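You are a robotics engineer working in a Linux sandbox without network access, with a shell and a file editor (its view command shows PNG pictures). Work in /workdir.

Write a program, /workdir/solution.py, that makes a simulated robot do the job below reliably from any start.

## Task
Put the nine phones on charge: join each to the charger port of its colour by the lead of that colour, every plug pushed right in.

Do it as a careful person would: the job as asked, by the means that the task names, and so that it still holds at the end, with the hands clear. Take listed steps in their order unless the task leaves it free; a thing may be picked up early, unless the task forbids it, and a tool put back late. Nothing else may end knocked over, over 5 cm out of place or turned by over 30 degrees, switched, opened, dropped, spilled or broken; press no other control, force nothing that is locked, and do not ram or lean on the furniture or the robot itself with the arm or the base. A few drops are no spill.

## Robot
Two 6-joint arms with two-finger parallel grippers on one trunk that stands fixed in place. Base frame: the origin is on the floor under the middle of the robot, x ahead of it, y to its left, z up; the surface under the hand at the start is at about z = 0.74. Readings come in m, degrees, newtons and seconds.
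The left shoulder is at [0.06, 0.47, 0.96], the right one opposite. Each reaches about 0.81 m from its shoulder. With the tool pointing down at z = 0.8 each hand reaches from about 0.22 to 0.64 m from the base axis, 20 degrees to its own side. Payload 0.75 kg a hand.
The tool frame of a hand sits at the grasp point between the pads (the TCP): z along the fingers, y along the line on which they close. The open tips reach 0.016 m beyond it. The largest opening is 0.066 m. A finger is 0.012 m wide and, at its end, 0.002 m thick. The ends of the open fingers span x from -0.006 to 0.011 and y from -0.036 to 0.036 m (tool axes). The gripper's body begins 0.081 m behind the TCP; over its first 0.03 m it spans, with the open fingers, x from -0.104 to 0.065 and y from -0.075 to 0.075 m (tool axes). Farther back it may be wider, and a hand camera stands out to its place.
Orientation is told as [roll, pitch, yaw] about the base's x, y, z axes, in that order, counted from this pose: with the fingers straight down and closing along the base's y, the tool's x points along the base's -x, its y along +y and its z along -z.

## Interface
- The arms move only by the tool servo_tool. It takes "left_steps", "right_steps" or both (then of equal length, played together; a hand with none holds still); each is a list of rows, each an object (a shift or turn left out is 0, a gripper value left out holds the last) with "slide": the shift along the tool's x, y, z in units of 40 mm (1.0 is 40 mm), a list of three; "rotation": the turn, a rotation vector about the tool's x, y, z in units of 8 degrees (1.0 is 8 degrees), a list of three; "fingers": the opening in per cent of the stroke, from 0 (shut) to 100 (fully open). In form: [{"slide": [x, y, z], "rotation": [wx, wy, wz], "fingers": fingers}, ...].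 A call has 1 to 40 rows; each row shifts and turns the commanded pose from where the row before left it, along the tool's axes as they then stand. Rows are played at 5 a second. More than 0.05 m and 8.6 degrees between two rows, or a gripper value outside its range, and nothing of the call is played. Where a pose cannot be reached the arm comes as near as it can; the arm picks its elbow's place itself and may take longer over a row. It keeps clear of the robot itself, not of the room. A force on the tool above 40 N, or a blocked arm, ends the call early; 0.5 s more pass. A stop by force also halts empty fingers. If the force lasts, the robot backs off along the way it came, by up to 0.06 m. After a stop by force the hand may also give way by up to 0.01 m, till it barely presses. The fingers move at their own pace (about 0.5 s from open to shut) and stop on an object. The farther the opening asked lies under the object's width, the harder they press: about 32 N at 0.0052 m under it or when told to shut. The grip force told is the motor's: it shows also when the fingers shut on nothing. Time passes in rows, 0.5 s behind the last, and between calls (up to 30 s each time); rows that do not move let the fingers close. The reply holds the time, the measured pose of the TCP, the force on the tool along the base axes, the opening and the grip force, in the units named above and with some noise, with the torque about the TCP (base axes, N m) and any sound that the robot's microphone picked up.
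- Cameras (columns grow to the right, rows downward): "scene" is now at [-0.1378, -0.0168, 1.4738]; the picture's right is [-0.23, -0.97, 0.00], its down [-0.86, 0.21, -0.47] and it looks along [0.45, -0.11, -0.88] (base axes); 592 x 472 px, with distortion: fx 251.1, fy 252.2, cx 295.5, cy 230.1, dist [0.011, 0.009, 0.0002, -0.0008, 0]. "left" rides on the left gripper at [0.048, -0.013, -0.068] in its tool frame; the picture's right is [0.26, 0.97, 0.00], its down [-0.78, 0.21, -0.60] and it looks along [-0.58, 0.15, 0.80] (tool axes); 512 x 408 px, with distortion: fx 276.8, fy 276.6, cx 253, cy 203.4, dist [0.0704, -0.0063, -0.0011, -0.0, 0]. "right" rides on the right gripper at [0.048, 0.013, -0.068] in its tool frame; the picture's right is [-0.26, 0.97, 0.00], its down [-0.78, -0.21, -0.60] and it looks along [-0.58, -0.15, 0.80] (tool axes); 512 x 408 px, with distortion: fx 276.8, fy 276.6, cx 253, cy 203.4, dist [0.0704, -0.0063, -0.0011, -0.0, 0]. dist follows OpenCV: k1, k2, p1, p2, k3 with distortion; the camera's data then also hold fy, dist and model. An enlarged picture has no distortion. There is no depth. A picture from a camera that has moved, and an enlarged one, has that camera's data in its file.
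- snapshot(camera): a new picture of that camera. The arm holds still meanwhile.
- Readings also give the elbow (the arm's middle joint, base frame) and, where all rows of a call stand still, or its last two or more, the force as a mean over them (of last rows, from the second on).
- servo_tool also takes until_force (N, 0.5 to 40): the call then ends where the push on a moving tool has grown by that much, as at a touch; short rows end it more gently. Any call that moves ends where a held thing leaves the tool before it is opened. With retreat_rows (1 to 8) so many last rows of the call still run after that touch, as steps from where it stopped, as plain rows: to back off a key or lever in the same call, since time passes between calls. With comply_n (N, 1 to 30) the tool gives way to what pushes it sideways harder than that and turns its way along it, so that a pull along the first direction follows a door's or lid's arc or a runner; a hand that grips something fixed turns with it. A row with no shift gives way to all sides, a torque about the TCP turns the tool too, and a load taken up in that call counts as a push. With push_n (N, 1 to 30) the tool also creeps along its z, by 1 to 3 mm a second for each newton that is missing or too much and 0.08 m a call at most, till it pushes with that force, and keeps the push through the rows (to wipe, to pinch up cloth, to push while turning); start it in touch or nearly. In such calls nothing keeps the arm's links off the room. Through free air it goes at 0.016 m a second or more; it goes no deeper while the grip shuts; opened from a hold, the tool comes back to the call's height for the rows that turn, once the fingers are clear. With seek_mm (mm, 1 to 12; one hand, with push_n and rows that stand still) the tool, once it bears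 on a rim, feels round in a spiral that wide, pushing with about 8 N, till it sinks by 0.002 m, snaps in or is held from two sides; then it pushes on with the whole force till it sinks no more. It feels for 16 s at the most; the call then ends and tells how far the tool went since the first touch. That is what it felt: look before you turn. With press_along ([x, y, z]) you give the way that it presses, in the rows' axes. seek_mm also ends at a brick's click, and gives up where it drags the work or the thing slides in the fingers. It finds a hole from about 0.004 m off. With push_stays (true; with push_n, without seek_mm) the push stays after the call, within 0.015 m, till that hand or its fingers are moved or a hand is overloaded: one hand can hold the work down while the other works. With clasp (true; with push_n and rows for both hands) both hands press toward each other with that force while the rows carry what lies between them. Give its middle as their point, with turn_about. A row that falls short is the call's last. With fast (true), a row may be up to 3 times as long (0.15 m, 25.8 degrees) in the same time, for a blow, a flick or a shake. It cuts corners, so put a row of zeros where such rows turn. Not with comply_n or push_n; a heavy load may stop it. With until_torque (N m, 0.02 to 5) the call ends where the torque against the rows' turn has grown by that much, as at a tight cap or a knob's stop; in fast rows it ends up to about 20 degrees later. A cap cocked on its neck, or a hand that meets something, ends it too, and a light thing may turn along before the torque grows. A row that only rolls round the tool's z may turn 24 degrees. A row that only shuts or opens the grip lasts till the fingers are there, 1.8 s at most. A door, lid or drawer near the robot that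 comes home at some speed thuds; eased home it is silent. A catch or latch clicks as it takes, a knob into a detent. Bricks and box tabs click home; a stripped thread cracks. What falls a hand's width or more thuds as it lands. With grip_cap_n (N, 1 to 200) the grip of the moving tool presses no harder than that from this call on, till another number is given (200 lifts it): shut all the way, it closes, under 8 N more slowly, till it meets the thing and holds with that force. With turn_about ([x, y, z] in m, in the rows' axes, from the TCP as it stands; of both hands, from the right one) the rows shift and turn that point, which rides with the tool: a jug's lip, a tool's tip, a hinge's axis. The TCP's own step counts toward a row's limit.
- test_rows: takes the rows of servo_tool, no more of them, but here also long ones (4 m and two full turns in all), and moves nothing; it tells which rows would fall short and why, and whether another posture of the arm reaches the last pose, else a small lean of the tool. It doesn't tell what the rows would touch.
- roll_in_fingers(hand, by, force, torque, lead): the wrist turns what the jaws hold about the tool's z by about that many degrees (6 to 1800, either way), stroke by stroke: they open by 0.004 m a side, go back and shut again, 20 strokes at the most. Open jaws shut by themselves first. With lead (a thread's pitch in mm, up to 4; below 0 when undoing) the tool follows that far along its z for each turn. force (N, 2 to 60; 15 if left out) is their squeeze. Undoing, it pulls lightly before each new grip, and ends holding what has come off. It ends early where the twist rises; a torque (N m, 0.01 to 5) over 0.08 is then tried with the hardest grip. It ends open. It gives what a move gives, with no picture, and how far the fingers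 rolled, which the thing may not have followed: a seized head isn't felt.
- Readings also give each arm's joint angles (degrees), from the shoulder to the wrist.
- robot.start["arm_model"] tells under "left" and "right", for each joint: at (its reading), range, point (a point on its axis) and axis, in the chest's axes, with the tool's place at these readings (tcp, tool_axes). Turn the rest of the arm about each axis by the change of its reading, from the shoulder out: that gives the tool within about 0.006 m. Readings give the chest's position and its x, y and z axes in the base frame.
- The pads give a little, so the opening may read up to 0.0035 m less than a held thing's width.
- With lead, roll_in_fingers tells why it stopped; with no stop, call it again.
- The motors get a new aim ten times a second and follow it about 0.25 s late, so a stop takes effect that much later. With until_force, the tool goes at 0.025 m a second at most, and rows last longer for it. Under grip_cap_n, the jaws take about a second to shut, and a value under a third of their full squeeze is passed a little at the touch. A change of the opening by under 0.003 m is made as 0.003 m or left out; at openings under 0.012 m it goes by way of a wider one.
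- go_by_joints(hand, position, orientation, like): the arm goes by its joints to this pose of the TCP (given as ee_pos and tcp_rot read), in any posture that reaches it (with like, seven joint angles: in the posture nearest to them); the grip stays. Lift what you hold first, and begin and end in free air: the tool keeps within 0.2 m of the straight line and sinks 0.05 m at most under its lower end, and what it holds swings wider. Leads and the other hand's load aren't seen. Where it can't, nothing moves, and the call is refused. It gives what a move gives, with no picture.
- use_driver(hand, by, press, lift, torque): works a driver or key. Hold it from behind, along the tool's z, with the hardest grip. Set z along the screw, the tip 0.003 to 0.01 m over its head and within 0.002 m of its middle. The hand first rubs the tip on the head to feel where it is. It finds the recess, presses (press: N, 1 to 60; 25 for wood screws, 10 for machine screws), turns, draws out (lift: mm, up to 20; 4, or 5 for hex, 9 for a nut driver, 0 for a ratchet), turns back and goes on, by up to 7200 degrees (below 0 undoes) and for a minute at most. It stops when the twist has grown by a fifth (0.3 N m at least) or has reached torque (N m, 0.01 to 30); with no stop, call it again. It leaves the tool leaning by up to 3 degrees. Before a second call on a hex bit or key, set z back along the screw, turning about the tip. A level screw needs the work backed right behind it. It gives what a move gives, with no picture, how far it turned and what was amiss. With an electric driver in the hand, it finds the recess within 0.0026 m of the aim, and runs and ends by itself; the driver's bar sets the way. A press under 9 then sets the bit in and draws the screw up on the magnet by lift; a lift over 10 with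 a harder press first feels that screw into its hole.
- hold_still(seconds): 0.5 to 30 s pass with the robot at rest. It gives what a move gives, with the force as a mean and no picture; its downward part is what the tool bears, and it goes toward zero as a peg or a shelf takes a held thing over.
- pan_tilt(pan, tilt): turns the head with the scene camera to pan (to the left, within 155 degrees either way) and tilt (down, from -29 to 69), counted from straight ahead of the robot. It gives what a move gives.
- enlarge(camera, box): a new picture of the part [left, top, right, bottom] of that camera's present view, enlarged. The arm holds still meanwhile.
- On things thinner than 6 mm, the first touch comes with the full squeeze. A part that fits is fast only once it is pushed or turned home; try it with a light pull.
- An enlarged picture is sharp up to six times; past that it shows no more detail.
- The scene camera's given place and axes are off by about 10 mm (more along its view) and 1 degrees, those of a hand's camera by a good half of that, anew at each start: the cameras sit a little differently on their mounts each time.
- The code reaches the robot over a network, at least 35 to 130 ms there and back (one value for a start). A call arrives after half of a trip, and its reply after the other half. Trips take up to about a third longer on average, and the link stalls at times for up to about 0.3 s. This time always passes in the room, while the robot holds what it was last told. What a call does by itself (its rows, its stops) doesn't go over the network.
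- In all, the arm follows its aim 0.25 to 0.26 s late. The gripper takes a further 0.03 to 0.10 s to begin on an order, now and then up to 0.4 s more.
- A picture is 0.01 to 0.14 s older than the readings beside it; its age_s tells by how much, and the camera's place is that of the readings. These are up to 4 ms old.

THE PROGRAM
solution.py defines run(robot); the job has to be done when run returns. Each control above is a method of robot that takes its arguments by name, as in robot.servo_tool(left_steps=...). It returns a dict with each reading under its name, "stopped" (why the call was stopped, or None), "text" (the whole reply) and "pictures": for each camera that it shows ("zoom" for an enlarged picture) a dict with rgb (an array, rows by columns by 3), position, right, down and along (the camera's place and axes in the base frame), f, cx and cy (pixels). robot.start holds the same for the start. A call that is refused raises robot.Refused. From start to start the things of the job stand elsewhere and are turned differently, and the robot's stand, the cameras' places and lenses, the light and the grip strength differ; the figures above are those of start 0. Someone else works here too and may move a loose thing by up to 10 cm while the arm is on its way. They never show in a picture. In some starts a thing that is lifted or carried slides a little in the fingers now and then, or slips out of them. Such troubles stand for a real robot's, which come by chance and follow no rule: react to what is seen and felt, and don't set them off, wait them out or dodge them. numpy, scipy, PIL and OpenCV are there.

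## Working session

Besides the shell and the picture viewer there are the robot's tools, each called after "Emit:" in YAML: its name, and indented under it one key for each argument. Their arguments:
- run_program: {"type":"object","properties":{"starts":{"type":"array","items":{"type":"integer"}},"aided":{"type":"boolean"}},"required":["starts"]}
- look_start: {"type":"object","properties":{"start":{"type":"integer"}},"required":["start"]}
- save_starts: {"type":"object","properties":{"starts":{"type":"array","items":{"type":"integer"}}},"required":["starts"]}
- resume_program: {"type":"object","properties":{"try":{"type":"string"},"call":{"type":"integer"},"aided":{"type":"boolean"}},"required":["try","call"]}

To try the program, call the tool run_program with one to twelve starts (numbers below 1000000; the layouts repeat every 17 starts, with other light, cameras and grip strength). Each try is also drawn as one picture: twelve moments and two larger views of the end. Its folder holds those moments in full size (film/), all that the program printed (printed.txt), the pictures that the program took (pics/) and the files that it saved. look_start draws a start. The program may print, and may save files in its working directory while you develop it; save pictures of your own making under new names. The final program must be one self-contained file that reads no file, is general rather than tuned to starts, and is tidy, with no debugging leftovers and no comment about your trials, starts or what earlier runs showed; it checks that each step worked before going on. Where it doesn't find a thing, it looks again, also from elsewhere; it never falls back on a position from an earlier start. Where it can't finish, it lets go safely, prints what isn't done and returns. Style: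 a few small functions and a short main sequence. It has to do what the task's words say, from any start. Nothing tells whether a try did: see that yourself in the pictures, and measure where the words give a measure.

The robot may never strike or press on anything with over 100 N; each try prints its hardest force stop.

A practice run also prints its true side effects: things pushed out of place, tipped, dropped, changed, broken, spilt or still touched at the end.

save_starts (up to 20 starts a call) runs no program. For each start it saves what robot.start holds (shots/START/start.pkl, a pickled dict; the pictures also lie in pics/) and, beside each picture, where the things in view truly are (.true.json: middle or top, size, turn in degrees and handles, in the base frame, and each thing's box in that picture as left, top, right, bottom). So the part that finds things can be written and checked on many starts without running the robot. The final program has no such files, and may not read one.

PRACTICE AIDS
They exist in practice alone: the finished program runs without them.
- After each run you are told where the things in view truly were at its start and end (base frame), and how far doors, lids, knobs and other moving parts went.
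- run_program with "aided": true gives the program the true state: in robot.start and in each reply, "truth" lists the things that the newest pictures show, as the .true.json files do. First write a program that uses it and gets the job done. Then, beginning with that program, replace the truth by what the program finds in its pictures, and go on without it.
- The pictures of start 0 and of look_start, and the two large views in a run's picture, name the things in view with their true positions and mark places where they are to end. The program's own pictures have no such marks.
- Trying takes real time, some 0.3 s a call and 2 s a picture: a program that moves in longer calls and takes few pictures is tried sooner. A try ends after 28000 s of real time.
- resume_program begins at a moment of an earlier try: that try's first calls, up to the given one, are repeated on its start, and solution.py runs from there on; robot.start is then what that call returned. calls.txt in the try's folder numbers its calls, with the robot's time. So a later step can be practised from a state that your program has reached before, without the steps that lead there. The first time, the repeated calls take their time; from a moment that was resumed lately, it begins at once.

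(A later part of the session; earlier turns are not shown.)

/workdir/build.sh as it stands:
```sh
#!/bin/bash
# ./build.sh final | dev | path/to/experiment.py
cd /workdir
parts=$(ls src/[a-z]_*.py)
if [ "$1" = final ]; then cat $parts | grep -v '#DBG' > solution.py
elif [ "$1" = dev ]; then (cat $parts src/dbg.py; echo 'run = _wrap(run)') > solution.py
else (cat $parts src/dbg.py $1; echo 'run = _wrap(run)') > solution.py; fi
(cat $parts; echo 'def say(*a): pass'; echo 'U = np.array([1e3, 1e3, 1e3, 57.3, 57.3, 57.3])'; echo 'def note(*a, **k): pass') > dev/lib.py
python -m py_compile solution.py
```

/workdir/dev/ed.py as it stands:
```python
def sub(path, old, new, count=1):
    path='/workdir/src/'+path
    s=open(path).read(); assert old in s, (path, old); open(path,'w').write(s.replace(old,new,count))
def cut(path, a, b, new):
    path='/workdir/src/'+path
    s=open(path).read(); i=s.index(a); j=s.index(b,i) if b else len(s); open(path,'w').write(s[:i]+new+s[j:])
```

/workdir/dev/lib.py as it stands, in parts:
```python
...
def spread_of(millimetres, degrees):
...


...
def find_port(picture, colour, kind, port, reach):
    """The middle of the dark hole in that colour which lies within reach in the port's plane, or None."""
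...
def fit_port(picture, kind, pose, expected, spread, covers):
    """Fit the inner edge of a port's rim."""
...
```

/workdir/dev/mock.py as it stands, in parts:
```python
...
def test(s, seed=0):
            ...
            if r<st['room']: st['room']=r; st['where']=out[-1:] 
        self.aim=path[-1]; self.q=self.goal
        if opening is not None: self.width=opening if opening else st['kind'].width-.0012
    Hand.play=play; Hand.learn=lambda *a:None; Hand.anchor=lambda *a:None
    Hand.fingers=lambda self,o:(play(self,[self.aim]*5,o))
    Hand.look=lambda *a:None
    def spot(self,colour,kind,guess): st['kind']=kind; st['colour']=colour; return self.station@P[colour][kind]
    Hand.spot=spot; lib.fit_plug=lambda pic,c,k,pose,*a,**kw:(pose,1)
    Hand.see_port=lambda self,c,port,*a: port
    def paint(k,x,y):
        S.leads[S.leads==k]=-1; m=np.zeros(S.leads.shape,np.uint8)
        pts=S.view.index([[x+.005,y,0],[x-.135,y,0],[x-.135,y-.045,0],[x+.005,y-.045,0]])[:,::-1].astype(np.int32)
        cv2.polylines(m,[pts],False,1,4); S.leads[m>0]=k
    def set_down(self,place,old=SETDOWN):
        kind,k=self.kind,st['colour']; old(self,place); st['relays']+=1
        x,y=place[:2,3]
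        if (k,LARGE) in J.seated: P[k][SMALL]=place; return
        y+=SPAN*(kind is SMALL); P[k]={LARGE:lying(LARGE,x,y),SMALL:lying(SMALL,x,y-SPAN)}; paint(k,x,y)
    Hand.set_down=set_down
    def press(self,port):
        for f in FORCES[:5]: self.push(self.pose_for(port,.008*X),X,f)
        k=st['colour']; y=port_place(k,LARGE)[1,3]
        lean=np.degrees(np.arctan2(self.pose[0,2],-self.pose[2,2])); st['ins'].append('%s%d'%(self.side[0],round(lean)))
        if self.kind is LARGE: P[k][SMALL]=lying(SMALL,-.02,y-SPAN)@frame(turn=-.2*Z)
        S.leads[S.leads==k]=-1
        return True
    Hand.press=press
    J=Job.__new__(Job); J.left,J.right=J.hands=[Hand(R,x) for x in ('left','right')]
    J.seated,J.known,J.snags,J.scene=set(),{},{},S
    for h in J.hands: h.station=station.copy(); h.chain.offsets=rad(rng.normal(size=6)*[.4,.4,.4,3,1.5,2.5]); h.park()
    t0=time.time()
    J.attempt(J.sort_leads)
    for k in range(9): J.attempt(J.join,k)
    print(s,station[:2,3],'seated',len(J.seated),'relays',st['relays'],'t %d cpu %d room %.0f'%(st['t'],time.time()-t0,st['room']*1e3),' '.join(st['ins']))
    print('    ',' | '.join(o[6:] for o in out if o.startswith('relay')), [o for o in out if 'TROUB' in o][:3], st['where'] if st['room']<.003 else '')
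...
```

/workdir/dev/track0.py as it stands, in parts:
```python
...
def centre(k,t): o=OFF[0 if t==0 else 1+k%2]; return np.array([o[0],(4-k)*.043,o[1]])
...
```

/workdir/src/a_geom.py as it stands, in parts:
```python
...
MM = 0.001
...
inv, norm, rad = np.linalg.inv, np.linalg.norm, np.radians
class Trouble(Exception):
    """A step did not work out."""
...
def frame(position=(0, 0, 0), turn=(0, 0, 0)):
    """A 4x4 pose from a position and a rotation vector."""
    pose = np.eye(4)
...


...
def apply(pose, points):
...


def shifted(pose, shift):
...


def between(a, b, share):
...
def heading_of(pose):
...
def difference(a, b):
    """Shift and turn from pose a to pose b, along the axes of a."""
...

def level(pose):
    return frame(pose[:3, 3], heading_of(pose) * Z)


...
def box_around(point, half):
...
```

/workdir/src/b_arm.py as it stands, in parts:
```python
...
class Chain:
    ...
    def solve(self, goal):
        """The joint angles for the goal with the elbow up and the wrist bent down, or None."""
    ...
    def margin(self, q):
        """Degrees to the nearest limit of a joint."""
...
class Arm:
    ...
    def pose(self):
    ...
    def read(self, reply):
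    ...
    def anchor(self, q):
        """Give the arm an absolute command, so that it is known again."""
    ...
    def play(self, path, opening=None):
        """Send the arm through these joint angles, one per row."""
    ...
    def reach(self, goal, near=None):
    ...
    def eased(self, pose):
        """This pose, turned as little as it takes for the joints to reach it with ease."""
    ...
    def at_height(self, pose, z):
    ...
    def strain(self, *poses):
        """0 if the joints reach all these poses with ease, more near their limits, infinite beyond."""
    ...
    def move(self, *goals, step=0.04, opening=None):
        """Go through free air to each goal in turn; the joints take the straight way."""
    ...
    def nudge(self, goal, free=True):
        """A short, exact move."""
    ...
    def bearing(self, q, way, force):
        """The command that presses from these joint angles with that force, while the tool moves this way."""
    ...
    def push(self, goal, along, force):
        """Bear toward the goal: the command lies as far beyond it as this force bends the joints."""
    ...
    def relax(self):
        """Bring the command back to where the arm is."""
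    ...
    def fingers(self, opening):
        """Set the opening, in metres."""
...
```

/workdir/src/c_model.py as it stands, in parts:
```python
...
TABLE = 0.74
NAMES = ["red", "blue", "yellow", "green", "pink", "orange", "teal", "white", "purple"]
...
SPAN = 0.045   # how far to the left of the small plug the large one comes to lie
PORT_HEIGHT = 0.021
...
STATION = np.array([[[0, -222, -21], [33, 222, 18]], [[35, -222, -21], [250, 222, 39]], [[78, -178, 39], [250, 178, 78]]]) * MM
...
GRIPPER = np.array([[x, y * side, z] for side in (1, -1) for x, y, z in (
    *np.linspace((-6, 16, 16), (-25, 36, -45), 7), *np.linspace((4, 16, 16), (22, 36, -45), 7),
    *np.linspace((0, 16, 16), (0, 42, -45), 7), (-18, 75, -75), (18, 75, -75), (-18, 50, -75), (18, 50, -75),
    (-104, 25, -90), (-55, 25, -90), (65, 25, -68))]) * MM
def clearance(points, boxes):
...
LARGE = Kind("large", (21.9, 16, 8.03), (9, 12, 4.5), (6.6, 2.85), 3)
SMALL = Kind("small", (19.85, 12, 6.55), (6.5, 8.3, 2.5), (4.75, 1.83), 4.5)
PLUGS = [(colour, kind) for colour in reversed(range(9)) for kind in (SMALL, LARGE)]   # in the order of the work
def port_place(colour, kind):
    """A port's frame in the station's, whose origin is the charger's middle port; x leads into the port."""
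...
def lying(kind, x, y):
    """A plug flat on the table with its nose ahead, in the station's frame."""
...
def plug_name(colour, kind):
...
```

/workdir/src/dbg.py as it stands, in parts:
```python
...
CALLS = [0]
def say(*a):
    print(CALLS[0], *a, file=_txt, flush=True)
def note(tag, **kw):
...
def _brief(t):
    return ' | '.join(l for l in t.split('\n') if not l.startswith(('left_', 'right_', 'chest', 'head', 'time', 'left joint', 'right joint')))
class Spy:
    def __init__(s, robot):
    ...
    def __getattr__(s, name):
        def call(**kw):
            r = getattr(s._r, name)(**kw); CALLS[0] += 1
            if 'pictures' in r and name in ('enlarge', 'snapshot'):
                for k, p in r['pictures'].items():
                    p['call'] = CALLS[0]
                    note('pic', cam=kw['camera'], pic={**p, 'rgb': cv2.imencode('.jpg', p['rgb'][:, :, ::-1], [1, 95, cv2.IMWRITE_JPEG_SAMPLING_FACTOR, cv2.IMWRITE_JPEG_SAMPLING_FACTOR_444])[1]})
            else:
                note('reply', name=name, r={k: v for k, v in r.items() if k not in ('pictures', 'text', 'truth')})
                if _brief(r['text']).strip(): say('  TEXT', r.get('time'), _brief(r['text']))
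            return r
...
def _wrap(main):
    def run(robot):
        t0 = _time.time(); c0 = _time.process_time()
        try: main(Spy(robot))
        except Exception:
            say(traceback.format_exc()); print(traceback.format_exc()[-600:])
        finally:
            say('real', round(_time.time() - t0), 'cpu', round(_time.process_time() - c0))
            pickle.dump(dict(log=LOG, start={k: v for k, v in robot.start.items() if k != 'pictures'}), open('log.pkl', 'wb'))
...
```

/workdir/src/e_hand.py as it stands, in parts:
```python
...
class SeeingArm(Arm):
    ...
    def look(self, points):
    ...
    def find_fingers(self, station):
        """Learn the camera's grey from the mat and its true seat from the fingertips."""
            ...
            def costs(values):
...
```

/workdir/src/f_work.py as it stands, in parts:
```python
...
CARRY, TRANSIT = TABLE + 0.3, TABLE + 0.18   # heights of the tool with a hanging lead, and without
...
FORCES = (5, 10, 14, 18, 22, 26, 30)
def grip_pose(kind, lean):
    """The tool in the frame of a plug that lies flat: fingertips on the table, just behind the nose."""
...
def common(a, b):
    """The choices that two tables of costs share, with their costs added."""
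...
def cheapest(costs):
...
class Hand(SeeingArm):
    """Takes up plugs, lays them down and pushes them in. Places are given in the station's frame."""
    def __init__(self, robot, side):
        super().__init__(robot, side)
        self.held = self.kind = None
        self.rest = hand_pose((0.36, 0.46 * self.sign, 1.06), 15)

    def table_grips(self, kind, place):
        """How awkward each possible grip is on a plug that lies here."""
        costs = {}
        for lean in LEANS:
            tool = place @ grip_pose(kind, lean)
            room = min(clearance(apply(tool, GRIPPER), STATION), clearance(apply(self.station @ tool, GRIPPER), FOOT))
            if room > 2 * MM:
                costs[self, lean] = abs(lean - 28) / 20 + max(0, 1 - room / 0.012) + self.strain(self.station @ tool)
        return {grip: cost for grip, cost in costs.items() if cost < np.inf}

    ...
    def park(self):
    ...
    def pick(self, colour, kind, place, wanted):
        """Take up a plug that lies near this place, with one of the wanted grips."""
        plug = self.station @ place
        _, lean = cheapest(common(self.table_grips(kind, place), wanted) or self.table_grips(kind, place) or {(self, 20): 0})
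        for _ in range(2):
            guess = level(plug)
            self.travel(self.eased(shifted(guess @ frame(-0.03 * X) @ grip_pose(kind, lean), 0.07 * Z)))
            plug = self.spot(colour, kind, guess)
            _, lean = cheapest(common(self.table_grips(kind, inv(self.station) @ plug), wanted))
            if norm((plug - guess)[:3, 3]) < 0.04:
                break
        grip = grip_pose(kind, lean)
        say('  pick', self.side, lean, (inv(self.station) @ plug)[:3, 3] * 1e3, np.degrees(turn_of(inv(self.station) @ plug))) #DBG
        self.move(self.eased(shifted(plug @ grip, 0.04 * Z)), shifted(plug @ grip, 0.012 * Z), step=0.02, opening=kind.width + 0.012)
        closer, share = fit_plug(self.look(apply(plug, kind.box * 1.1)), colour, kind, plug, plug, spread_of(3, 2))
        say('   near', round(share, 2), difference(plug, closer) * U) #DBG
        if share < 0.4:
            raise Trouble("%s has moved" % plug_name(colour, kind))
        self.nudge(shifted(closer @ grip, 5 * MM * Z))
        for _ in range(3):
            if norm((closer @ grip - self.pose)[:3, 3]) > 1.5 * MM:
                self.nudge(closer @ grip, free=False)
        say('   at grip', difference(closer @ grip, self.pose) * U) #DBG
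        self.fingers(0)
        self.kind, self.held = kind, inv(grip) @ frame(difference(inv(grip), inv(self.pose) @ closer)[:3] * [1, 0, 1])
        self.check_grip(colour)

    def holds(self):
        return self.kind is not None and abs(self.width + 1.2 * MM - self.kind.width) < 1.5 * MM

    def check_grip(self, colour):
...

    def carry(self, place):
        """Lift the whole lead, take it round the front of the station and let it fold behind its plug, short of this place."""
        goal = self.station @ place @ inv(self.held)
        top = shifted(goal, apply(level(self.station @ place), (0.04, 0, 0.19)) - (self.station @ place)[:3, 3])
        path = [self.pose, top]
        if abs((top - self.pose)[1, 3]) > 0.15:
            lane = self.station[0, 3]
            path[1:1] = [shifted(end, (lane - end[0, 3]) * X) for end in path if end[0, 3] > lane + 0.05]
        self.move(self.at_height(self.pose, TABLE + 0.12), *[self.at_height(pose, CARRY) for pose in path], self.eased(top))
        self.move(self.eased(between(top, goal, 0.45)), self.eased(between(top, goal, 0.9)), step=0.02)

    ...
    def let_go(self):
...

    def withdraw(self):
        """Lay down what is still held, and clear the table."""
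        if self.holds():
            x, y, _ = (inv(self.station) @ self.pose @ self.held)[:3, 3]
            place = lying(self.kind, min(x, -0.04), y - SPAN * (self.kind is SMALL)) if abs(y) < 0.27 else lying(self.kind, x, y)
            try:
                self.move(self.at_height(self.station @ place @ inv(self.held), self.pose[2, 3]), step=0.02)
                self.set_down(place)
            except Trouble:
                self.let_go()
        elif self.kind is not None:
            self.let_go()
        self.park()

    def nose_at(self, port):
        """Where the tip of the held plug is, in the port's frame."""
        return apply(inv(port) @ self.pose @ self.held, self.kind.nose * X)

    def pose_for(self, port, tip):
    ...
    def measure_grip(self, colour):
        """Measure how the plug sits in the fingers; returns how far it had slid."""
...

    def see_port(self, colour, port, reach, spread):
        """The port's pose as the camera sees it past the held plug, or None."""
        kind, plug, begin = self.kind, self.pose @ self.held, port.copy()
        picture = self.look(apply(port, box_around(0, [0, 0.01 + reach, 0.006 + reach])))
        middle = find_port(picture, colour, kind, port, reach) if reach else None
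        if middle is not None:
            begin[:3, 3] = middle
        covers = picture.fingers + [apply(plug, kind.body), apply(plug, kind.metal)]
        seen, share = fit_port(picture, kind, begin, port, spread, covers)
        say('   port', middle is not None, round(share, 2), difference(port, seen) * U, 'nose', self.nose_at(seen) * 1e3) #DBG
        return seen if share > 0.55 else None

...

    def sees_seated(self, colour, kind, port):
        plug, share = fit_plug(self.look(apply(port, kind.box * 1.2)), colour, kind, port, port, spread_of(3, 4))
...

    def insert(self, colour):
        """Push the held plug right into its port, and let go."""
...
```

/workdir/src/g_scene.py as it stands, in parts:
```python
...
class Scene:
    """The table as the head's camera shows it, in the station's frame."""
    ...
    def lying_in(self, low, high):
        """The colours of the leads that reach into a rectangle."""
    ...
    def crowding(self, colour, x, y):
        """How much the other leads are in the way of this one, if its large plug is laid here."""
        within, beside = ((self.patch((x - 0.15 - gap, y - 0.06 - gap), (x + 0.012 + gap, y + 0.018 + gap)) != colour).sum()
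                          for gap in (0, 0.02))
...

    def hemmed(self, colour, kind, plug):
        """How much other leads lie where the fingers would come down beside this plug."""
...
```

```bash
cd /workdir/dev; python - <<'E'
from ed import *
sub('f_work.py','''        self.held = self.kind = None
        self.rest =''','''        self.held = self.kind = self.home = None   # the plug in the tool's frame, its kind, and where it may be laid down
        self.obstacles = STATION
        self.rest =''')
sub('f_work.py','clearance(apply(tool, GRIPPER), STATION)','clearance(apply(tool, GRIPPER), self.obstacles)')
sub('f_work.py','''        say('   at grip', difference(closer @ grip, self.pose) * U) #DBG
        self.fingers(0)
        self.kind, self.held = kind, inv(grip) @ frame(difference(inv(grip), inv(self.pose) @ closer)[:3] * [1, 0, 1])
''','''        say('   at grip', difference(closer @ grip, self.pose) * U) #DBG
        if norm((closer @ grip - self.pose)[:3, 3]) > 4.5 * MM:
            raise Trouble("something is in the way beside %s" % plug_name(colour, kind))
        self.fingers(0)
        self.kind, self.held = kind, inv(grip) @ frame(difference(inv(grip), inv(self.pose) @ closer)[:3] * [1, 0, 1])
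        self.home = lying(kind, *(inv(self.station) @ closer)[:2, 3])
''')
cut('f_work.py','    def carry','    def set_down','''    def carry(self, place, height=0.02):
        """Lift the whole lead, take it round the front of the station and let it fold behind its plug, this high over the place."""
        goal = self.station @ place @ inv(self.held)
        top = shifted(goal, (0.04, 0, 0.19))
        path = [self.pose, top]
        if abs((top - self.pose)[1, 3]) > 0.15:
            lane = self.station[0, 3]
            path[1:1] = [shifted(end, (lane - end[0, 3]) * X) for end in path if end[0, 3] > lane + 0.05]
        self.move(self.at_height(self.pose, TABLE + 0.12), *[self.at_height(pose, CARRY) for pose in path], self.eased(top))
        self.home = place
        self.move(*[self.eased(between(top, goal, share * (1 - height / 0.19))) for share in (0.5, 1)], step=0.02)

''')
cut('f_work.py','    def withdraw','    def nose_at','''    def withdraw(self):
        """Lay down what is still held, and clear the table."""
        if self.holds():
            goal = self.station @ self.home @ inv(self.held)
            try:
                if norm((goal - self.pose)[:2, 3]) > 0.16:
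                    self.carry(self.home)
                else:
                    self.move(self.at_height(goal, max(self.pose[2, 3], goal[2, 3] + 0.015)), step=0.02)
                self.set_down(self.home)
            except Trouble:
                self.let_go()
        elif self.kind is not None:
            self.let_go()
        self.park()

''')
cut('f_work.py','    def see_port','    def sees_seated','''    def sight_port(self, colour, port, reach):
        """The port's pose as the camera sees it past the held plug, or None; only its bearing is to be trusted."""
        kind, plug, begin = self.kind, self.pose @ self.held, port.copy()
        picture = self.look(apply(port, box_around(0, [0, 0.01 + reach, 0.006 + reach])))
        middle = find_port(picture, colour, kind, port, reach) if reach else None
        if middle is not None:
            begin[:3, 3] = middle
        covers = picture.fingers + [apply(plug, kind.body), apply(plug, kind.metal)]
        spread = spread_of((3, 5, 5), (1.5, 0.4, 0.4)) if reach > 3 * MM else spread_of((0.3, 1, 1), 0.3)
        seen, share = fit_port(picture, kind, begin, begin, spread, covers)
        say('   port', middle is not None, round(share, 2), difference(port, seen) * U, 'nose', self.nose_at(seen) * 1e3) #DBG
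        return (seen, picture.eye) if share > 0.55 else None

    def view_port(self, colour, port, views):
        """Hold the plug's tip at each of these places before the port, till the port shows."""
        for view in views:
            self.move(self.pose_for(port, np.array(view) * MM), step=0.02)
            self.check_grip(colour)
            if view[1] > 20:
                self.measure_grip(colour)
            sighting = self.sight_port(colour, port, 0.01)
            if sighting:
                return [sighting]
        return []

    def line_up(self, colour):
        """Measure the held plug and its port from the side, then the port again from the front."""
        port = self.station @ port_place(colour, self.kind)
        side = self.view_port(colour, port, [(-22, 38, 0), (-28, 46, 6)])
        front = self.view_port(colour, port, [(-22, -self.sign * aside, -below) for aside, below in ((5, 3), (7, 8), (2, 10))])
        if not side + front:
            raise Trouble("the port for %s is not in view" % plug_name(colour, self.kind))
        found = (side + front)[0][0].copy()
        found[:3, 3] = crossing([(eye, seen[:3, 3]) for seen, eye in side + front], port[:3, 3])
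        say('   crossed', difference(port, found) * U, [difference(found, seen)[:3] * 1e3 for seen, _ in side + front]) #DBG
        return found

    def close_in(self, colour, port, offset):
        """Feed the plug's tip into the port's mouth, looking again on the way."""
        for gap in (15, 10, 6, 3, 0.5, -1.5):
            self.nudge(self.pose_for(port, np.array([-gap, *offset]) * MM), free=gap > 0)
            sighting = gap in (10, 3) and self.sight_port(colour, port, 0.002 * (gap == 10))
            if sighting:
                seen, eye = apply(inv(port), [sighting[0][:3, 3], sighting[1]])
                port = port @ frame(seen - (seen - eye) * seen[0] / (seen - eye)[0])
            say('     gap', gap, self.nose_at(port) * 1e3) #DBG
        return port

    def press(self, port):
        """Push harder step by step; tells whether the plug snapped home."""
        self.heard = ""
        for force in FORCES:
            depth = self.nose_at(port)[0]
            if "snap" in self.heard or (force > 14 and depth < self.kind.entered):
                break
            self.push(self.pose_for(port, min(depth + 2 * MM, 11 * MM) * X), port[:3, 0], force)
            say('   press', force, self.nose_at(port) * 1e3, self.reply[self.side + '_contact_force'], self.heard) #DBG
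        self.relax()
        say('   relaxed', self.nose_at(port) * 1e3, self.heard) #DBG
        return "snap" in self.heard

''')
sub('c_model.py','(4.75, 1.83), 4.5)','(4.75, 1.83), 3)')
sub('a_geom.py','''def level(''','''def crossing(lines, guess):
    """The point nearest to these lines, each given by two points; the guess settles what they leave open."""
    across = [np.eye(3) - np.outer(b - a, b - a) / norm(b - a) ** 2 for a, b in lines]
    return guess + np.linalg.solve(sum(across) + 0.002 * np.eye(3), sum(m @ (a - guess) for m, (a, _) in zip(across, lines)))


def level(''')
sub('g_scene.py','if its large plug is laid here','if its small plug is laid here')
sub('g_scene.py','(x - 0.15 - gap, y - 0.06 - gap), (x + 0.012 + gap, y + 0.018 + gap)','(x - 0.15 - gap, y - 0.018 - gap), (x + 0.012 + gap, y + 0.06 + gap)')
E
cat > ../src/h_job.py <<'E'


# ---------------------------------------------------------------- the job

# A joined lead bulges to the right, so the work goes from right to left. The small plug goes first,
# which leaves the large one lying on the free side.
FRONT = 0.25   # half the width of the strip before the charger, which the joined leads need
# Where a lead's small plug may be laid down: before the charger, or on either side of the station.
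SPOTS = [(x * MM, y * MM) for x in range(-90, 241, 30) for y in range(-540, 496, 15) if x < -40 or not -330 < y < 285]


def in_front(y):
    return -FRONT - 0.09 < y < FRONT + 0.03


def before_port(colour, kind):
    """Where a plug waits on the table for its port."""
    return lying(kind, -0.04, port_place(colour, kind)[1, 3] + SPAN * (kind is LARGE))


class Job:
    def __init__(self, robot):
        self.left, self.right = self.hands = [Hand(robot, side) for side in ("left", "right")]
        self.seated, self.known, self.snags = set(), {}, {}
        for hand in self.hands:
            hand.park()
            hand.anchor(hand.goal)
        self.scene = Scene(robot)

    def calibrate(self, hand):
        self.clear_hands()
        hand.find_fingers(self.scene.station)
        hand.calibrate(self.scene.station)

    def clear_hands(self, working=None):
        for hand in self.hands:
            if hand is not working:
                hand.park()

    def survey(self):
        self.clear_hands()
        self.scene.survey(self.seated)

    def loose(self, colour):
        return [kind for kind in (SMALL, LARGE) if (colour, kind) not in self.seated]

    def note_seated(self, plugs):
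        self.seated = plugs
        boxes = [port_place(*plug)[:3, 3] + np.array([[-32, -8, -21], [0, 8, 4]]) * MM for plug in plugs]
        self.left.obstacles = self.right.obstacles = np.array([*STATION, *boxes])

    def locate(self, colour):
        """Where the loose plugs of a lead lie."""
        self.survey()
        plugs = self.scene.plugs(colour, self.loose(colour))
        say('locate', NAMES[colour], {k.name: (p[:2, 3] * 1e3, round(np.degrees(heading_of(p)))) for k, p in plugs.items()}) #DBG
        if not plugs:
            raise Trouble("the %s lead is not in view" % NAMES[colour])
        return plugs

    def table_grips(self, kind, place):
        return {**self.left.table_grips(kind, place), **self.right.table_grips(kind, place)}

    def port_grips(self, colour, kind):
        return {**self.left.port_grips(colour, kind), **self.right.port_grips(colour, kind)}

    def spot_grips(self, x, y):
        key = round(x / MM), round(y / MM)
        if key not in self.known:
            self.known[key] = {grip: cost for grip, cost in self.table_grips(SMALL, lying(SMALL, x, y)).items()
                               if grip[0].strain(grip[0].station @ lying(SMALL, x, y) @ grip_pose(SMALL, grip[1])) < 1}
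        return self.known[key]

    def handles(self, colour, plugs):
        """For each plug of a lead, what each grip on it costs."""
        return {kind: {grip: cost + self.scene.hemmed(colour, kind, plug) + 3 * self.snags.get((colour, kind), 0)
                       for grip, cost in self.table_grips(kind, plug).items()} for kind, plug in plugs.items()}

    def pick(self, colour, kind, place, grips, wanted):
        hand, _ = cheapest(common(grips, wanted))
        self.clear_hands(hand)
        self.snags[colour, kind] = self.snags.get((colour, kind), 0) + 1
        hand.pick(colour, kind, place, wanted)
        self.snags[colour, kind] = 0
        return hand

    def takers(self, colour):
        """The hands that can bring a lead to its port; the left one can always pass it on."""
        return {hand for hand, _ in self.port_grips(colour, SMALL)} | {self.left}

    def way_on(self, x, y, wanted, takers, parking):
        """What it costs to go on from a lead whose small plug lies here."""
        grips = self.spot_grips(x, y)
        if not any(hand in takers for hand, _ in grips):
            return 30
        return min(common(grips, wanted).values(), default=4 if parking else 12) + 12 * (parking and in_front(y))

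    def plan_relay(self, colour, plugs, parking):
        """The plug by which to take a lead, and where to lay it."""
        handles, wanted = self.handles(colour, plugs), self.port_grips(colour, SMALL)
        takers = self.takers(colour) if parking else {hand for hand, _ in wanted}
        taken = max([port_place(*plug)[1, 3] + 0.04 for plug in self.seated], default=-1)
        best = np.inf, None
        for least, x, y in sorted((self.scene.crowding(colour, x, y) + abs(x + 0.06) * 2 + abs(y) * 2, x, y) for x, y in SPOTS):
            if least > best[0]:
                break
            if not (in_front(y) and y < taken):
                for kind, grips in handles.items():
                    ways = common(grips, self.spot_grips(x, y + SPAN * (kind is LARGE)))
                    if ways:
                        cost = least + min(ways.values()) + self.way_on(x, y, wanted, takers, parking)
                        best = min(best, (cost, kind, x, y + SPAN * (kind is LARGE)), key=lambda option: option[0])
        if best[1] is None:
            raise Trouble("no hand can take the %s lead" % NAMES[colour])
        say('relay', NAMES[colour], parking, round(best[0], 1), best[1].name, np.round(best[2:], 3)) #DBG
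        return best[1:]

    def relay(self, colour, plugs, parking):
        """Lay a lead somewhere better."""
        kind, x, y = self.plan_relay(colour, plugs, parking)
        hand = self.pick(colour, kind, plugs[kind], self.handles(colour, plugs)[kind], self.spot_grips(x, y))
        hand.carry(lying(kind, x, y))
        hand.check_grip(colour)
        hand.set_down(lying(kind, x, y))

    def in_reach(self, colour, plugs):
        takers = self.takers(colour)
        return any(hand in takers for kind, plug in plugs.items() for hand, _ in self.table_grips(kind, plug))

    def park_lead(self, colour):
        """Lay a lead out of the way, where it needs no handing over from right to left any more."""
        for _ in range(4):
            plugs = self.locate(colour)
            if self.in_reach(colour, plugs) and colour not in self.scene.lying_in((-0.26, -FRONT), (0, FRONT - 0.03)):
                return
            self.relay(colour, plugs, True)

    def clear(self, low, high, but=None):
        """Park the loose leads that reach into this strip before the charger."""
        self.survey()
        for colour in self.scene.lying_in((-0.2, low), (0, high)):
            if colour != but and len(self.loose(colour)) == 2:
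                self.park_lead(colour)

    def sort_leads(self):
        """While the middle is free, pass to the left hand the leads whose ports only it can reach."""
        middle = -self.left.station[1, 3]
        self.survey()
        for colour in range(9):
            if not self.in_reach(colour, self.scene.plugs(colour, self.loose(colour))):
                self.clear(middle - 0.05, middle + 0.09, colour)
                self.park_lead(colour)

    def fetch_lead(self, colour):
        """Take a loose lead by its small plug and bring it before its ports."""
        home, wanted = before_port(colour, SMALL), self.port_grips(colour, SMALL)
        self.clear(home[1, 3] - 0.02, home[1, 3] + 0.085, colour)
        for _ in range(4):
            plugs = self.locate(colour)
            grips = self.handles(colour, plugs).get(SMALL, {})
            if min(common(grips, wanted).values(), default=np.inf) < 7:
                hand = self.pick(colour, SMALL, plugs[SMALL], grips, wanted)
                hand.carry(home, port_place(colour, SMALL)[2, 3] + PORT_HEIGHT)
                return hand
            self.relay(colour, plugs, False)
        raise Trouble("the %s lead cannot be brought to its port" % NAMES[colour])

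    def fetch_end(self, colour, kind, look):
        """Take the loose plug of a lead whose other end is in, and raise it to its port's height."""
        home, wanted = before_port(colour, kind), self.port_grips(colour, kind)
        place = self.locate(colour)[kind] if look else home
        grips = self.table_grips(kind, place)
        if not common(grips, wanted):
            hand = self.pick(colour, kind, place, grips, self.table_grips(kind, home))
            hand.move(hand.eased(shifted(hand.pose, 0.04 * Z)), shifted(hand.station @ home @ inv(hand.held), 0.04 * Z), step=0.02)
            hand.set_down(home)
            place, grips = home, self.table_grips(kind, home)
        hand = self.pick(colour, kind, place, grips, wanted)
        hand.home = home
        hand.move(hand.eased(shifted(hand.pose, (-0.005, 0, port_place(colour, kind)[2, 3] + PORT_HEIGHT))), step=0.02)
        return hand

    def join(self, colour):
        say('=== JOIN', NAMES[colour], self.left.reply['time'], self.right.reply['time']) #DBG
        kinds = self.loose(colour)
        for kind in kinds:
            hand = self.fetch_lead(colour) if len(self.loose(colour)) == 2 else self.fetch_end(colour, kind, look=len(kinds) == 1)
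            hand.insert(colour)
            self.note_seated(self.seated | {(colour, kind)})

    def attempt(self, step, *arguments, tries=5):
        """Do a step; after trouble, clear the hands away and begin it again."""
        for _ in range(tries):
            try:
                return step(*arguments)
            except Trouble as trouble:
                say('TROUBLE', trouble) #DBG
                for hand in self.hands:
                    try:
                        hand.withdraw()
                    except Trouble as trouble:
                        say('TROUBLE2', trouble) #DBG


def run(robot):
    job = Job(robot)
    for hand in job.hands:
        job.attempt(job.calibrate, hand)
    job.attempt(job.sort_leads)
    for colour in reversed(range(9)):
        job.attempt(job.join, colour)
    job.survey()
    for colour in range(9):
        for kind in job.loose(colour):
            print("Not done: %s is not in its port." % plug_name(colour, kind))
E
python - <<'E'
s=open('mock.py').read()
s=s.replace("Hand.see_port=lambda self,c,port,*a: port","Hand.sight_port=lambda self,c,port,*a: (port,apply(self.pose,(.05,0,-.07)))")
s=s.replace("[[x+.005,y,0],[x-.135,y,0],[x-.135,y-.045,0],[x+.005,y-.045,0]]","[[x+.005,y,0],[x-.135,y,0],[x-.135,y+.045,0],[x+.005,y+.045,0]]")
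s=s.replace("if (k,LARGE) in J.seated: P[k][SMALL]=place; return","if (k,SMALL) in J.seated: P[k][LARGE]=place; return")
s=s.replace("y+=SPAN*(kind is SMALL); P[k]={LARGE:lying(LARGE,x,y),SMALL:lying(SMALL,x,y-SPAN)}","y-=SPAN*(kind is LARGE); P[k]={LARGE:lying(LARGE,x,y+SPAN),SMALL:lying(SMALL,x,y)}")
s=s.replace("if self.kind is LARGE: P[k][SMALL]=lying(SMALL,-.02,y-SPAN)@frame(turn=-.2*Z)","if self.kind is SMALL: P[k][LARGE]=lying(LARGE,-.02,y+SPAN)@frame(turn=.2*Z)")
s=s.replace("for k in range(9): J.attempt(J.join,k)","for k in reversed(range(9)): J.attempt(J.join,k)")
open('mock.py','w').write(s)
s=open('../src/dbg.py').read()
s=s.replace("""def say(*a):
""","""LIMIT = dict(troubles=8, time=1900)
class Abort(BaseException): pass
def say(*a):
    if a and a[0] == 'TROUBLE':
        LIMIT['troubles'] -= 1
        if LIMIT['troubles'] < 0: print(CALLS[0], *a, file=_txt, flush=True); raise Abort()
""").replace("""            else:
                note('reply'""","""            else:
                if r.get('time', 0) > LIMIT['time']: raise Abort()
                note('reply'""").replace("        except Exception:","        except Abort: say('ABORTED'); print('aborted')\n        except Exception:")
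s=s.replace("""    return ' | '.join(l for l in t.split('\\n') if not l.startswith(('left_',""","""    return ' | '.join(l for l in t.split('\\n') if not l.startswith(('stops so far', 'left_',""")
open('../src/dbg.py','w').write(s)
E
cd ..; ./build.sh dev; cd dev; (time python mock.py 0 1 2 3 4 5 6 7 8) > ../tmp/m1.txt 2>&1 & (python mock.py 9 10 11 12 13 14 15 16 > ../tmp/m2.txt 2>&1); wait; cat ../tmp/m1.txt ../tmp/m2.txt | cut -c1-420
```

```text
0 [ 0.48 -0.07] seated 18 relays 8 t 731 cpu 15 room 0 r20 r30 r30 r30 r30 r30 r30 r30 r30 r30 r30 r30 l35 l30 l30 l30 l30 l30
     red True 1.8 large [0.21 0.54] | white True 1.8 large [ 0.21 -0.38] | blue True 12.4 small [-0.06  0.06] | blue True 4.2 small [0.06 0.28] | pink True 1.9 small [ 0.15 -0.54] | teal False 0.5 small [-0.06  0.06] | orange False 1.6 large [-0.06  0.04] | green False 2.2 small [-0.06  0.04] [] ['     gap -1.5 [ 1.5 -0.  -0. ]']
1 [0.48 0.03] seated 16 relays 16 t 881 cpu 15 room 0 r30 r30 r30 r30 r30 r30 l30 l30 l30 l30 l35 l30 l30 l30 l30 l30
     white True 1.7 small [ 0.21 -0.34] | blue True 13.0 large [-0.09  0.  ] | blue True 1.6 large [0.24 0.41] | green True 13.5 small [-0.06 -0.01] | green True 1.7 large [0.21 0.49] | pink True 5.5 large [ 0.12 -0.39] | teal False 1.7 large [-0.06  0.03] | orange False 2.4 large [-0.06  0.03] | orange True 3.1 small [-0.06 -0.34] | pink False 0.5 large [-0.09  0.  ] | red True 1.7 large [0.21 0.49] ["TROUBLE a pose
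2 [ 0.43 -0.02] seated 18 relays 7 t 718 cpu 14 room 0 r10 r30 r30 r30 r30 r30 r30 r30 r30 l30 l30 l30 l30 l30 l30 l30 l10 l30
     white True 2.0 small [ 0.24 -0.54] | blue True 12.9 large [-0.06  0.04] | blue True 1.5 large [0.24 0.33] | pink True 2.8 small [ 0.24 -0.34] | teal False 0.4 small [-0.06  0.  ] | orange False 0.5 small [-0.06  0.  ] | green False 1.0 small [-0.06  0.04] [] ['     gap -1.5 [1.5 0.  0. ]']
3 [0.48 0.03] seated 18 relays 10 t 779 cpu 14 room 0 r10 r30 r30 r30 r30 r30 r35 r30 l30 l30 l30 l30 l10 l30 l30 l30 l30 l30
     white True 1.9 large [ 0.21 -0.48] | blue True 12.3 small [-0.06 -0.01] | blue True 1.9 large [0.21 0.54] | green True 12.3 small [-0.06 -0.01] | green True 4.1 small [-0.09  0.28] | pink True 6.7 large [ 0.06 -0.3 ] | teal False 0.3 large [-0.06  0.03] | orange False 1.9 large [-0.06  0.03] | pink False 1.0 small [-0.09  0.  ] | red True 1.3 small [0.15 0.28] [] ['     gap -1.5 [ 1.5  0.  -0. ]']
4 [0.48 0.03] seated 18 relays 9 t 758 cpu 14 room 0 r30 r30 r30 r30 r30 r30 r35 r30 l30 l30 l25 l30 l10 l30 l30 l30 l10 l30
     white True 2.0 large [ 0.24 -0.49] | blue True 12.3 small [-0.06 -0.01] | blue True 1.8 large [0.18 0.54] | green True 12.3 small [-0.06 -0.01] | green True 2.2 small [0.09 0.28] | pink True 5.2 large [ 0.06 -0.3 ] | teal False 0.3 large [-0.06  0.03] | orange False 4.2 large [-0.06  0.03] ["TROUBLE a pose is out of the right arm's reach"] ['     gap -1.5 [ 1.5 -0.  -0. ]']
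5 [ 0.48 -0.06] seated 18 relays 9 t 756 cpu 14 room 0 r30 r30 r30 r30 r30 r30 r30 r30 r30 r30 r35 r30 l30 l30 l30 l30 l30 l30
     red True 1.1 large [-0.09  0.34] | white True 1.7 small [ 0.21 -0.43] | blue True 14.0 large [-0.09  0.07] | blue True 2.4 small [0.09 0.33] | pink True 1.8 small [ 0.18 -0.53] | teal False 0.6 small [-0.06  0.04] | orange False 0.7 large [-0.06  0.04] | yellow False 3.0 large [-0.06  0.14] ["TROUBLE a pose is out of the right arm's reach"] ['     gap -1.5 [ 1.5 -0.  -0. ]']
6 [0.48 0.03] seated 16 relays 15 t 850 cpu 15 room 0 r30 r30 r30 r30 r30 r30 l30 l30 l20 l30 l30 l30 l30 l30 l10 l30
     white True 5.6 large [0.15 0.47] | blue True 12.5 large [-0.06 -0.01] | blue True 3.8 large [0.21 0.54] | green True 12.4 small [-0.06 -0.01] | green True 6.4 large [0.06 0.54] | white False 0.4 large [-0.06  0.03] | teal False 0.3 large [-0.06  0.03] | orange False 2.1 large [-0.06  0.03] | orange True 3.3 small [ 0.21 -0.34] | pink False 0.4 large [-0.09  0.  ] ["TROUBLE a pose is out of the right arm's reach"
7 [ 0.48 -0.01] seated 18 relays 8 t 742 cpu 14 room 0 r10 r30 r30 r30 r30 r30 r30 r30 r30 l30 l30 l30 l25 l30 l30 l30 l35 l30
     white True 1.7 small [ 0.24 -0.42] | blue True 12.3 small [-0.06  0.  ] | blue True 1.8 large [0.21 0.54] | green True 13.7 small [-0.06  0.  ] | green True 3.7 small [-0.09  0.34] | teal False 2.3 small [-0.06  0.  ] | orange False 0.3 large [-0.06  0.04] | pink False 2.0 small [-0.06  0.  ] [] ['     gap -1.5 [1.5 0.  0. ]']
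8 [ 0.48 -0.12] seated 18 relays 5 t 664 cpu 7 room 0 r30 r20 r30 r20 r30 r30 r30 r30 r30 r30 r30 r30 r30 r30 l35 l30 l30 l30
     white True 2.0 large [ 0.24 -0.3 ] | teal False 0.4 large [-0.06  0.1 ] | orange False 0.6 large [-0.06  0.1 ] | yellow False 0.9 small [-0.06  0.1 ] ["TROUBLE a pose is out of the right arm's reach"] ['     gap -1.5 [ 1.5 -0.   0. ]']

real	2m33.152s
user	2m31.775s
sys	0m0.343s
9 [0.48 0.03] seated 18 relays 7 t 712 cpu 14 room 0 r10 r30 r30 r30 r30 r30 l45 l30 l30 l30 l30 l30 l30 l30 l30 l30 l30 l30
     white True 2.0 small [ 0.18 -0.53] | blue True 12.4 small [-0.06 -0.01] | blue True 2.5 large [0.24 0.38] | green True 12.3 small [-0.06 -0.01] | green True 3.8 large [0.21 0.54] | teal False 0.4 large [-0.06  0.03] | pink False 2.6 small [-0.09  0.  ] [] ['     gap -1.5 [ 1.5  0.  -0. ]']
10 [0.48 0.03] seated 16 relays 14 t 830 cpu 15 room 0 r30 r30 r30 r30 r30 r30 l30 l30 l30 l30 l30 l30 l30 l30 l30 l30
     white True 1.7 small [ 0.24 -0.42] | blue True 12.3 small [-0.06 -0.01] | blue True 1.7 large [0.21 0.49] | green True 12.9 small [-0.06 -0.01] | green True 3.4 large [0.24 0.41] | teal False 0.4 small [-0.06 -0.01] | orange False 2.0 large [-0.06  0.03] | orange True 3.2 small [ 0.21 -0.34] | pink False 0.3 small [-0.06 -0.01] ["TROUBLE a pose is out of the right arm's reach", "TROUBLE a pose is out of the righ
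11 [0.48 0.03] seated 16 relays 16 t 878 cpu 15 room 0 r35 r30 r30 r30 r30 r30 l30 l30 l30 l30 l30 l30 l30 l30 l30 l30
     white True 2.2 small [ 0.21 -0.48] | blue True 12.7 large [-0.09  0.  ] | blue True 1.4 large [0.21 0.33] | green True 12.9 small [-0.06 -0.01] | green True 1.6 large [0.21 0.42] | pink True 5.4 large [ 0.18 -0.3 ] | teal False 1.2 large [-0.06  0.03] | orange False 3.2 small [-0.06 -0.01] | orange True 3.2 small [-0.09 -0.34] | red True 1.5 small [0.18 0.38] ["TROUBLE a pose is out of the right arm's reach", "T
12 [0.48 0.08] seated 18 relays 10 t 788 cpu 15 room 0 r10 r30 r30 r30 l30 l30 l30 l30 l20 l30 l30 l30 l10 l30 l30 l30 l30 l30
     white True 5.4 large [-0.09  0.54] | blue True 12.4 small [-0.06 -0.06] | blue True 1.7 large [0.21 0.47] | green True 13.0 small [-0.06 -0.07] | green True 3.8 large [0.21 0.54] | pink True 12.9 small [-0.06 -0.06] | pink True 7.2 large [0.06 0.53] | white False 0.5 large [-0.06 -0.01] | orange False 1.0 large [-0.06  0.04] | red True 1.5 small [0.21 0.28] [] ['     gap -1.5 [ 1.5 -0.  -0. ]']
13 [ 0.48 -0.02] seated 18 relays 9 t 775 cpu 14 room 0 r30 r30 r30 r30 r30 r30 r30 r30 r30 r30 l30 l30 l30 l30 l30 l30 l30 l30
     white True 5.5 large [0.21 0.42] | blue True 13.0 large [-0.09  0.04] | blue True 1.8 large [0.21 0.51] | pink True 3.1 large [ 0.21 -0.43] | white False 0.3 large [-0.06  0.04] | teal False 0.8 small [-0.06  0.  ] | orange False 0.3 large [-0.06  0.04] | green False 4.2 small [-0.06  0.04] | red True 1.0 small [-0.09  0.32] ["TROUBLE a pose is out of the right arm's reach"] ['     gap -1.5 [1.5 0.  0. ]']
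14 [0.48 0.03] seated 16 relays 16 t 875 cpu 15 room 0 r30 r30 r30 r30 r30 r30 l30 l30 l30 l30 l10 l30 l30 l30 l30 l30
     white True 1.7 small [ 0.21 -0.42] | blue True 12.3 small [-0.06 -0.01] | blue True 1.8 large [0.24 0.42] | green True 14.0 small [-0.06 -0.04] | green True 1.8 large [0.21 0.51] | purple False 3.0 small [-0.06 -0.06] | teal False 0.9 large [-0.06  0.03] | orange False 2.3 large [-0.06  0.03] | orange True 3.5 small [ 0.21 -0.34] | red True 2.9 small [-0.09  0.28] ["TROUBLE a pose is out of the right arm's reach
15 [0.48 0.03] seated 16 relays 16 t 882 cpu 15 room 0 r10 r30 r30 r30 r30 r30 l30 l30 l20 l30 l25 l30 l30 l30 l30 l30
     white True 5.6 small [0.21 0.38] | blue True 12.5 large [-0.09  0.  ] | blue True 1.8 large [0.21 0.51] | green True 12.3 small [-0.06 -0.01] | green True 6.0 large [0.06 0.54] | white False 0.3 large [-0.06  0.03] | teal False 0.3 small [-0.06 -0.01] | orange False 1.9 large [-0.06  0.03] | orange True 3.1 small [ 0.21 -0.34] | red True 1.3 small [0.15 0.28] ["TROUBLE a pose is out of the right arm's reach", "T
16 [ 0.44 -0.12] seated 18 relays 6 t 671 cpu 13 room 0 r30 r35 r30 r35 r30 r30 r30 r30 r10 r30 r20 r30 r30 r30 l30 l30 l30 l30
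     white True 3.0 small [-0.09 -0.54] | purple False 3.5 small [-0.06  0.  ] | teal False 0.4 large [-0.06  0.09] | orange False 1.5 large [-0.06  0.09] | yellow False 3.1 large [-0.06  0.14] | blue False 2.2 small [-0.06  0.14] [] ['     gap -1.5 [ 1.5 -0.  -0. ]']
```

```bash
cd /workdir/dev; python - <<'E'
from ed import *
sub('f_work.py','''            self.move(self.pose_for(port, np.array(view) * MM), step=0.02)
            self.check_grip(colour)
            if view[1] > 20:
''','''            pose = self.pose_for(port, np.array(view) * MM)
            if self.chain.margin(self.chain.solve(pose)) < 1:
                continue
            self.move(pose, step=0.02)
            self.check_grip(colour)
            if abs(view[1]) > 20:
''')
sub('f_work.py','[(-22, 38, 0), (-28, 46, 6)]','[(-22, 38, 0), (-40, 38, 5), (-25, -36, 8)]')
E
cat > e13.py <<'E'

def wiggle(h, port, centre, force, radius, drag, turns=2, per=8):
    depth = h.nose_at(port)[0]
    path = []
    n = turns * per
    for k in range(1, n + 1):
        a = 2 * np.pi * k / per
        r = radius * min(1, k / (n * .7))
        tip = np.array([depth + 1.5 * MM, centre[0] + r * np.cos(a), centre[1] + r * np.sin(a)])
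        tangent = port[:3, :3] @ [0, -np.sin(a), np.cos(a)]
        path.append(h.bearing(h.reach(h.pose_for(port, tip), h.q), tangent, port[:3, 0] * force + drag * tangent))
    h.goal = h.reach(h.pose_for(port, np.array([depth + 1.5 * MM, *centre])), h.q)
    h.play(path + [h.bearing(h.goal, port[:3, 0], port[:3, 0] * force)])

def trial(h, colour, port, offset, mode):
    h.move(h.pose_for(port, np.array([-22, -h.sign * 5, -3]) * MM), step=.02)
    port = h.close_in(colour, port, offset)
    c = np.array(offset) * MM
    out = [h.nose_at(port) * 1e3]
    def step(f):
        h.push(h.pose_for(port, np.array([h.nose_at(port)[0] + 2 * MM, *c])), port[:3, 0], f); out.append(h.nose_at(port) * 1e3)
    step(5); step(9)
    if mode: 
        wiggle(h, port, c, *mode); out.append(h.nose_at(port) * 1e3)
        step(9)
    step(13)
    say('TRIAL', offset, mode, 'd', np.array(out)[:, 0], 'y', np.array(out)[:, 1], 'z', np.array(out)[:, 2], h.heard); h.heard = ''
    h.relax()
    h.nudge(shifted(h.pose, -0.008 * port[:3, 0]), free=False)
    h.move(shifted(h.pose, -0.01 * port[:3, 0]), step=0.01)

def run(robot):
    job = Job(robot); h = job.right
    job.calibrate(h); job.left.station = h.station.copy()
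    job.left.table_grips = job.left.port_grips = lambda *a: {}
    colour = 8
    assert job.fetch_lead(colour) is h
    port = h.line_up(colour)
    for offset in ((0, 0), (1, 0), (-1, 0), (0, 1), (0, -1)):
        trial(h, colour, port, offset, None)
    for mode in ((5, 2.5 * MM, 2), (5, 2.5 * MM, 0)):
        port = h.line_up(colour)
        for offset in ((2, 0), (-2, 0), (0, 2), (0, -2), (2, 2)):
            trial(h, colour, port, offset, mode)
    h.insert(colour); job.note_seated({(colour, SMALL)})
    job.survey()
    job.fetch_end(colour, LARGE, False).insert(colour)
    job.survey()
E
cd ..; ./build.sh dev/e13.py
```

```text
(no output)
```

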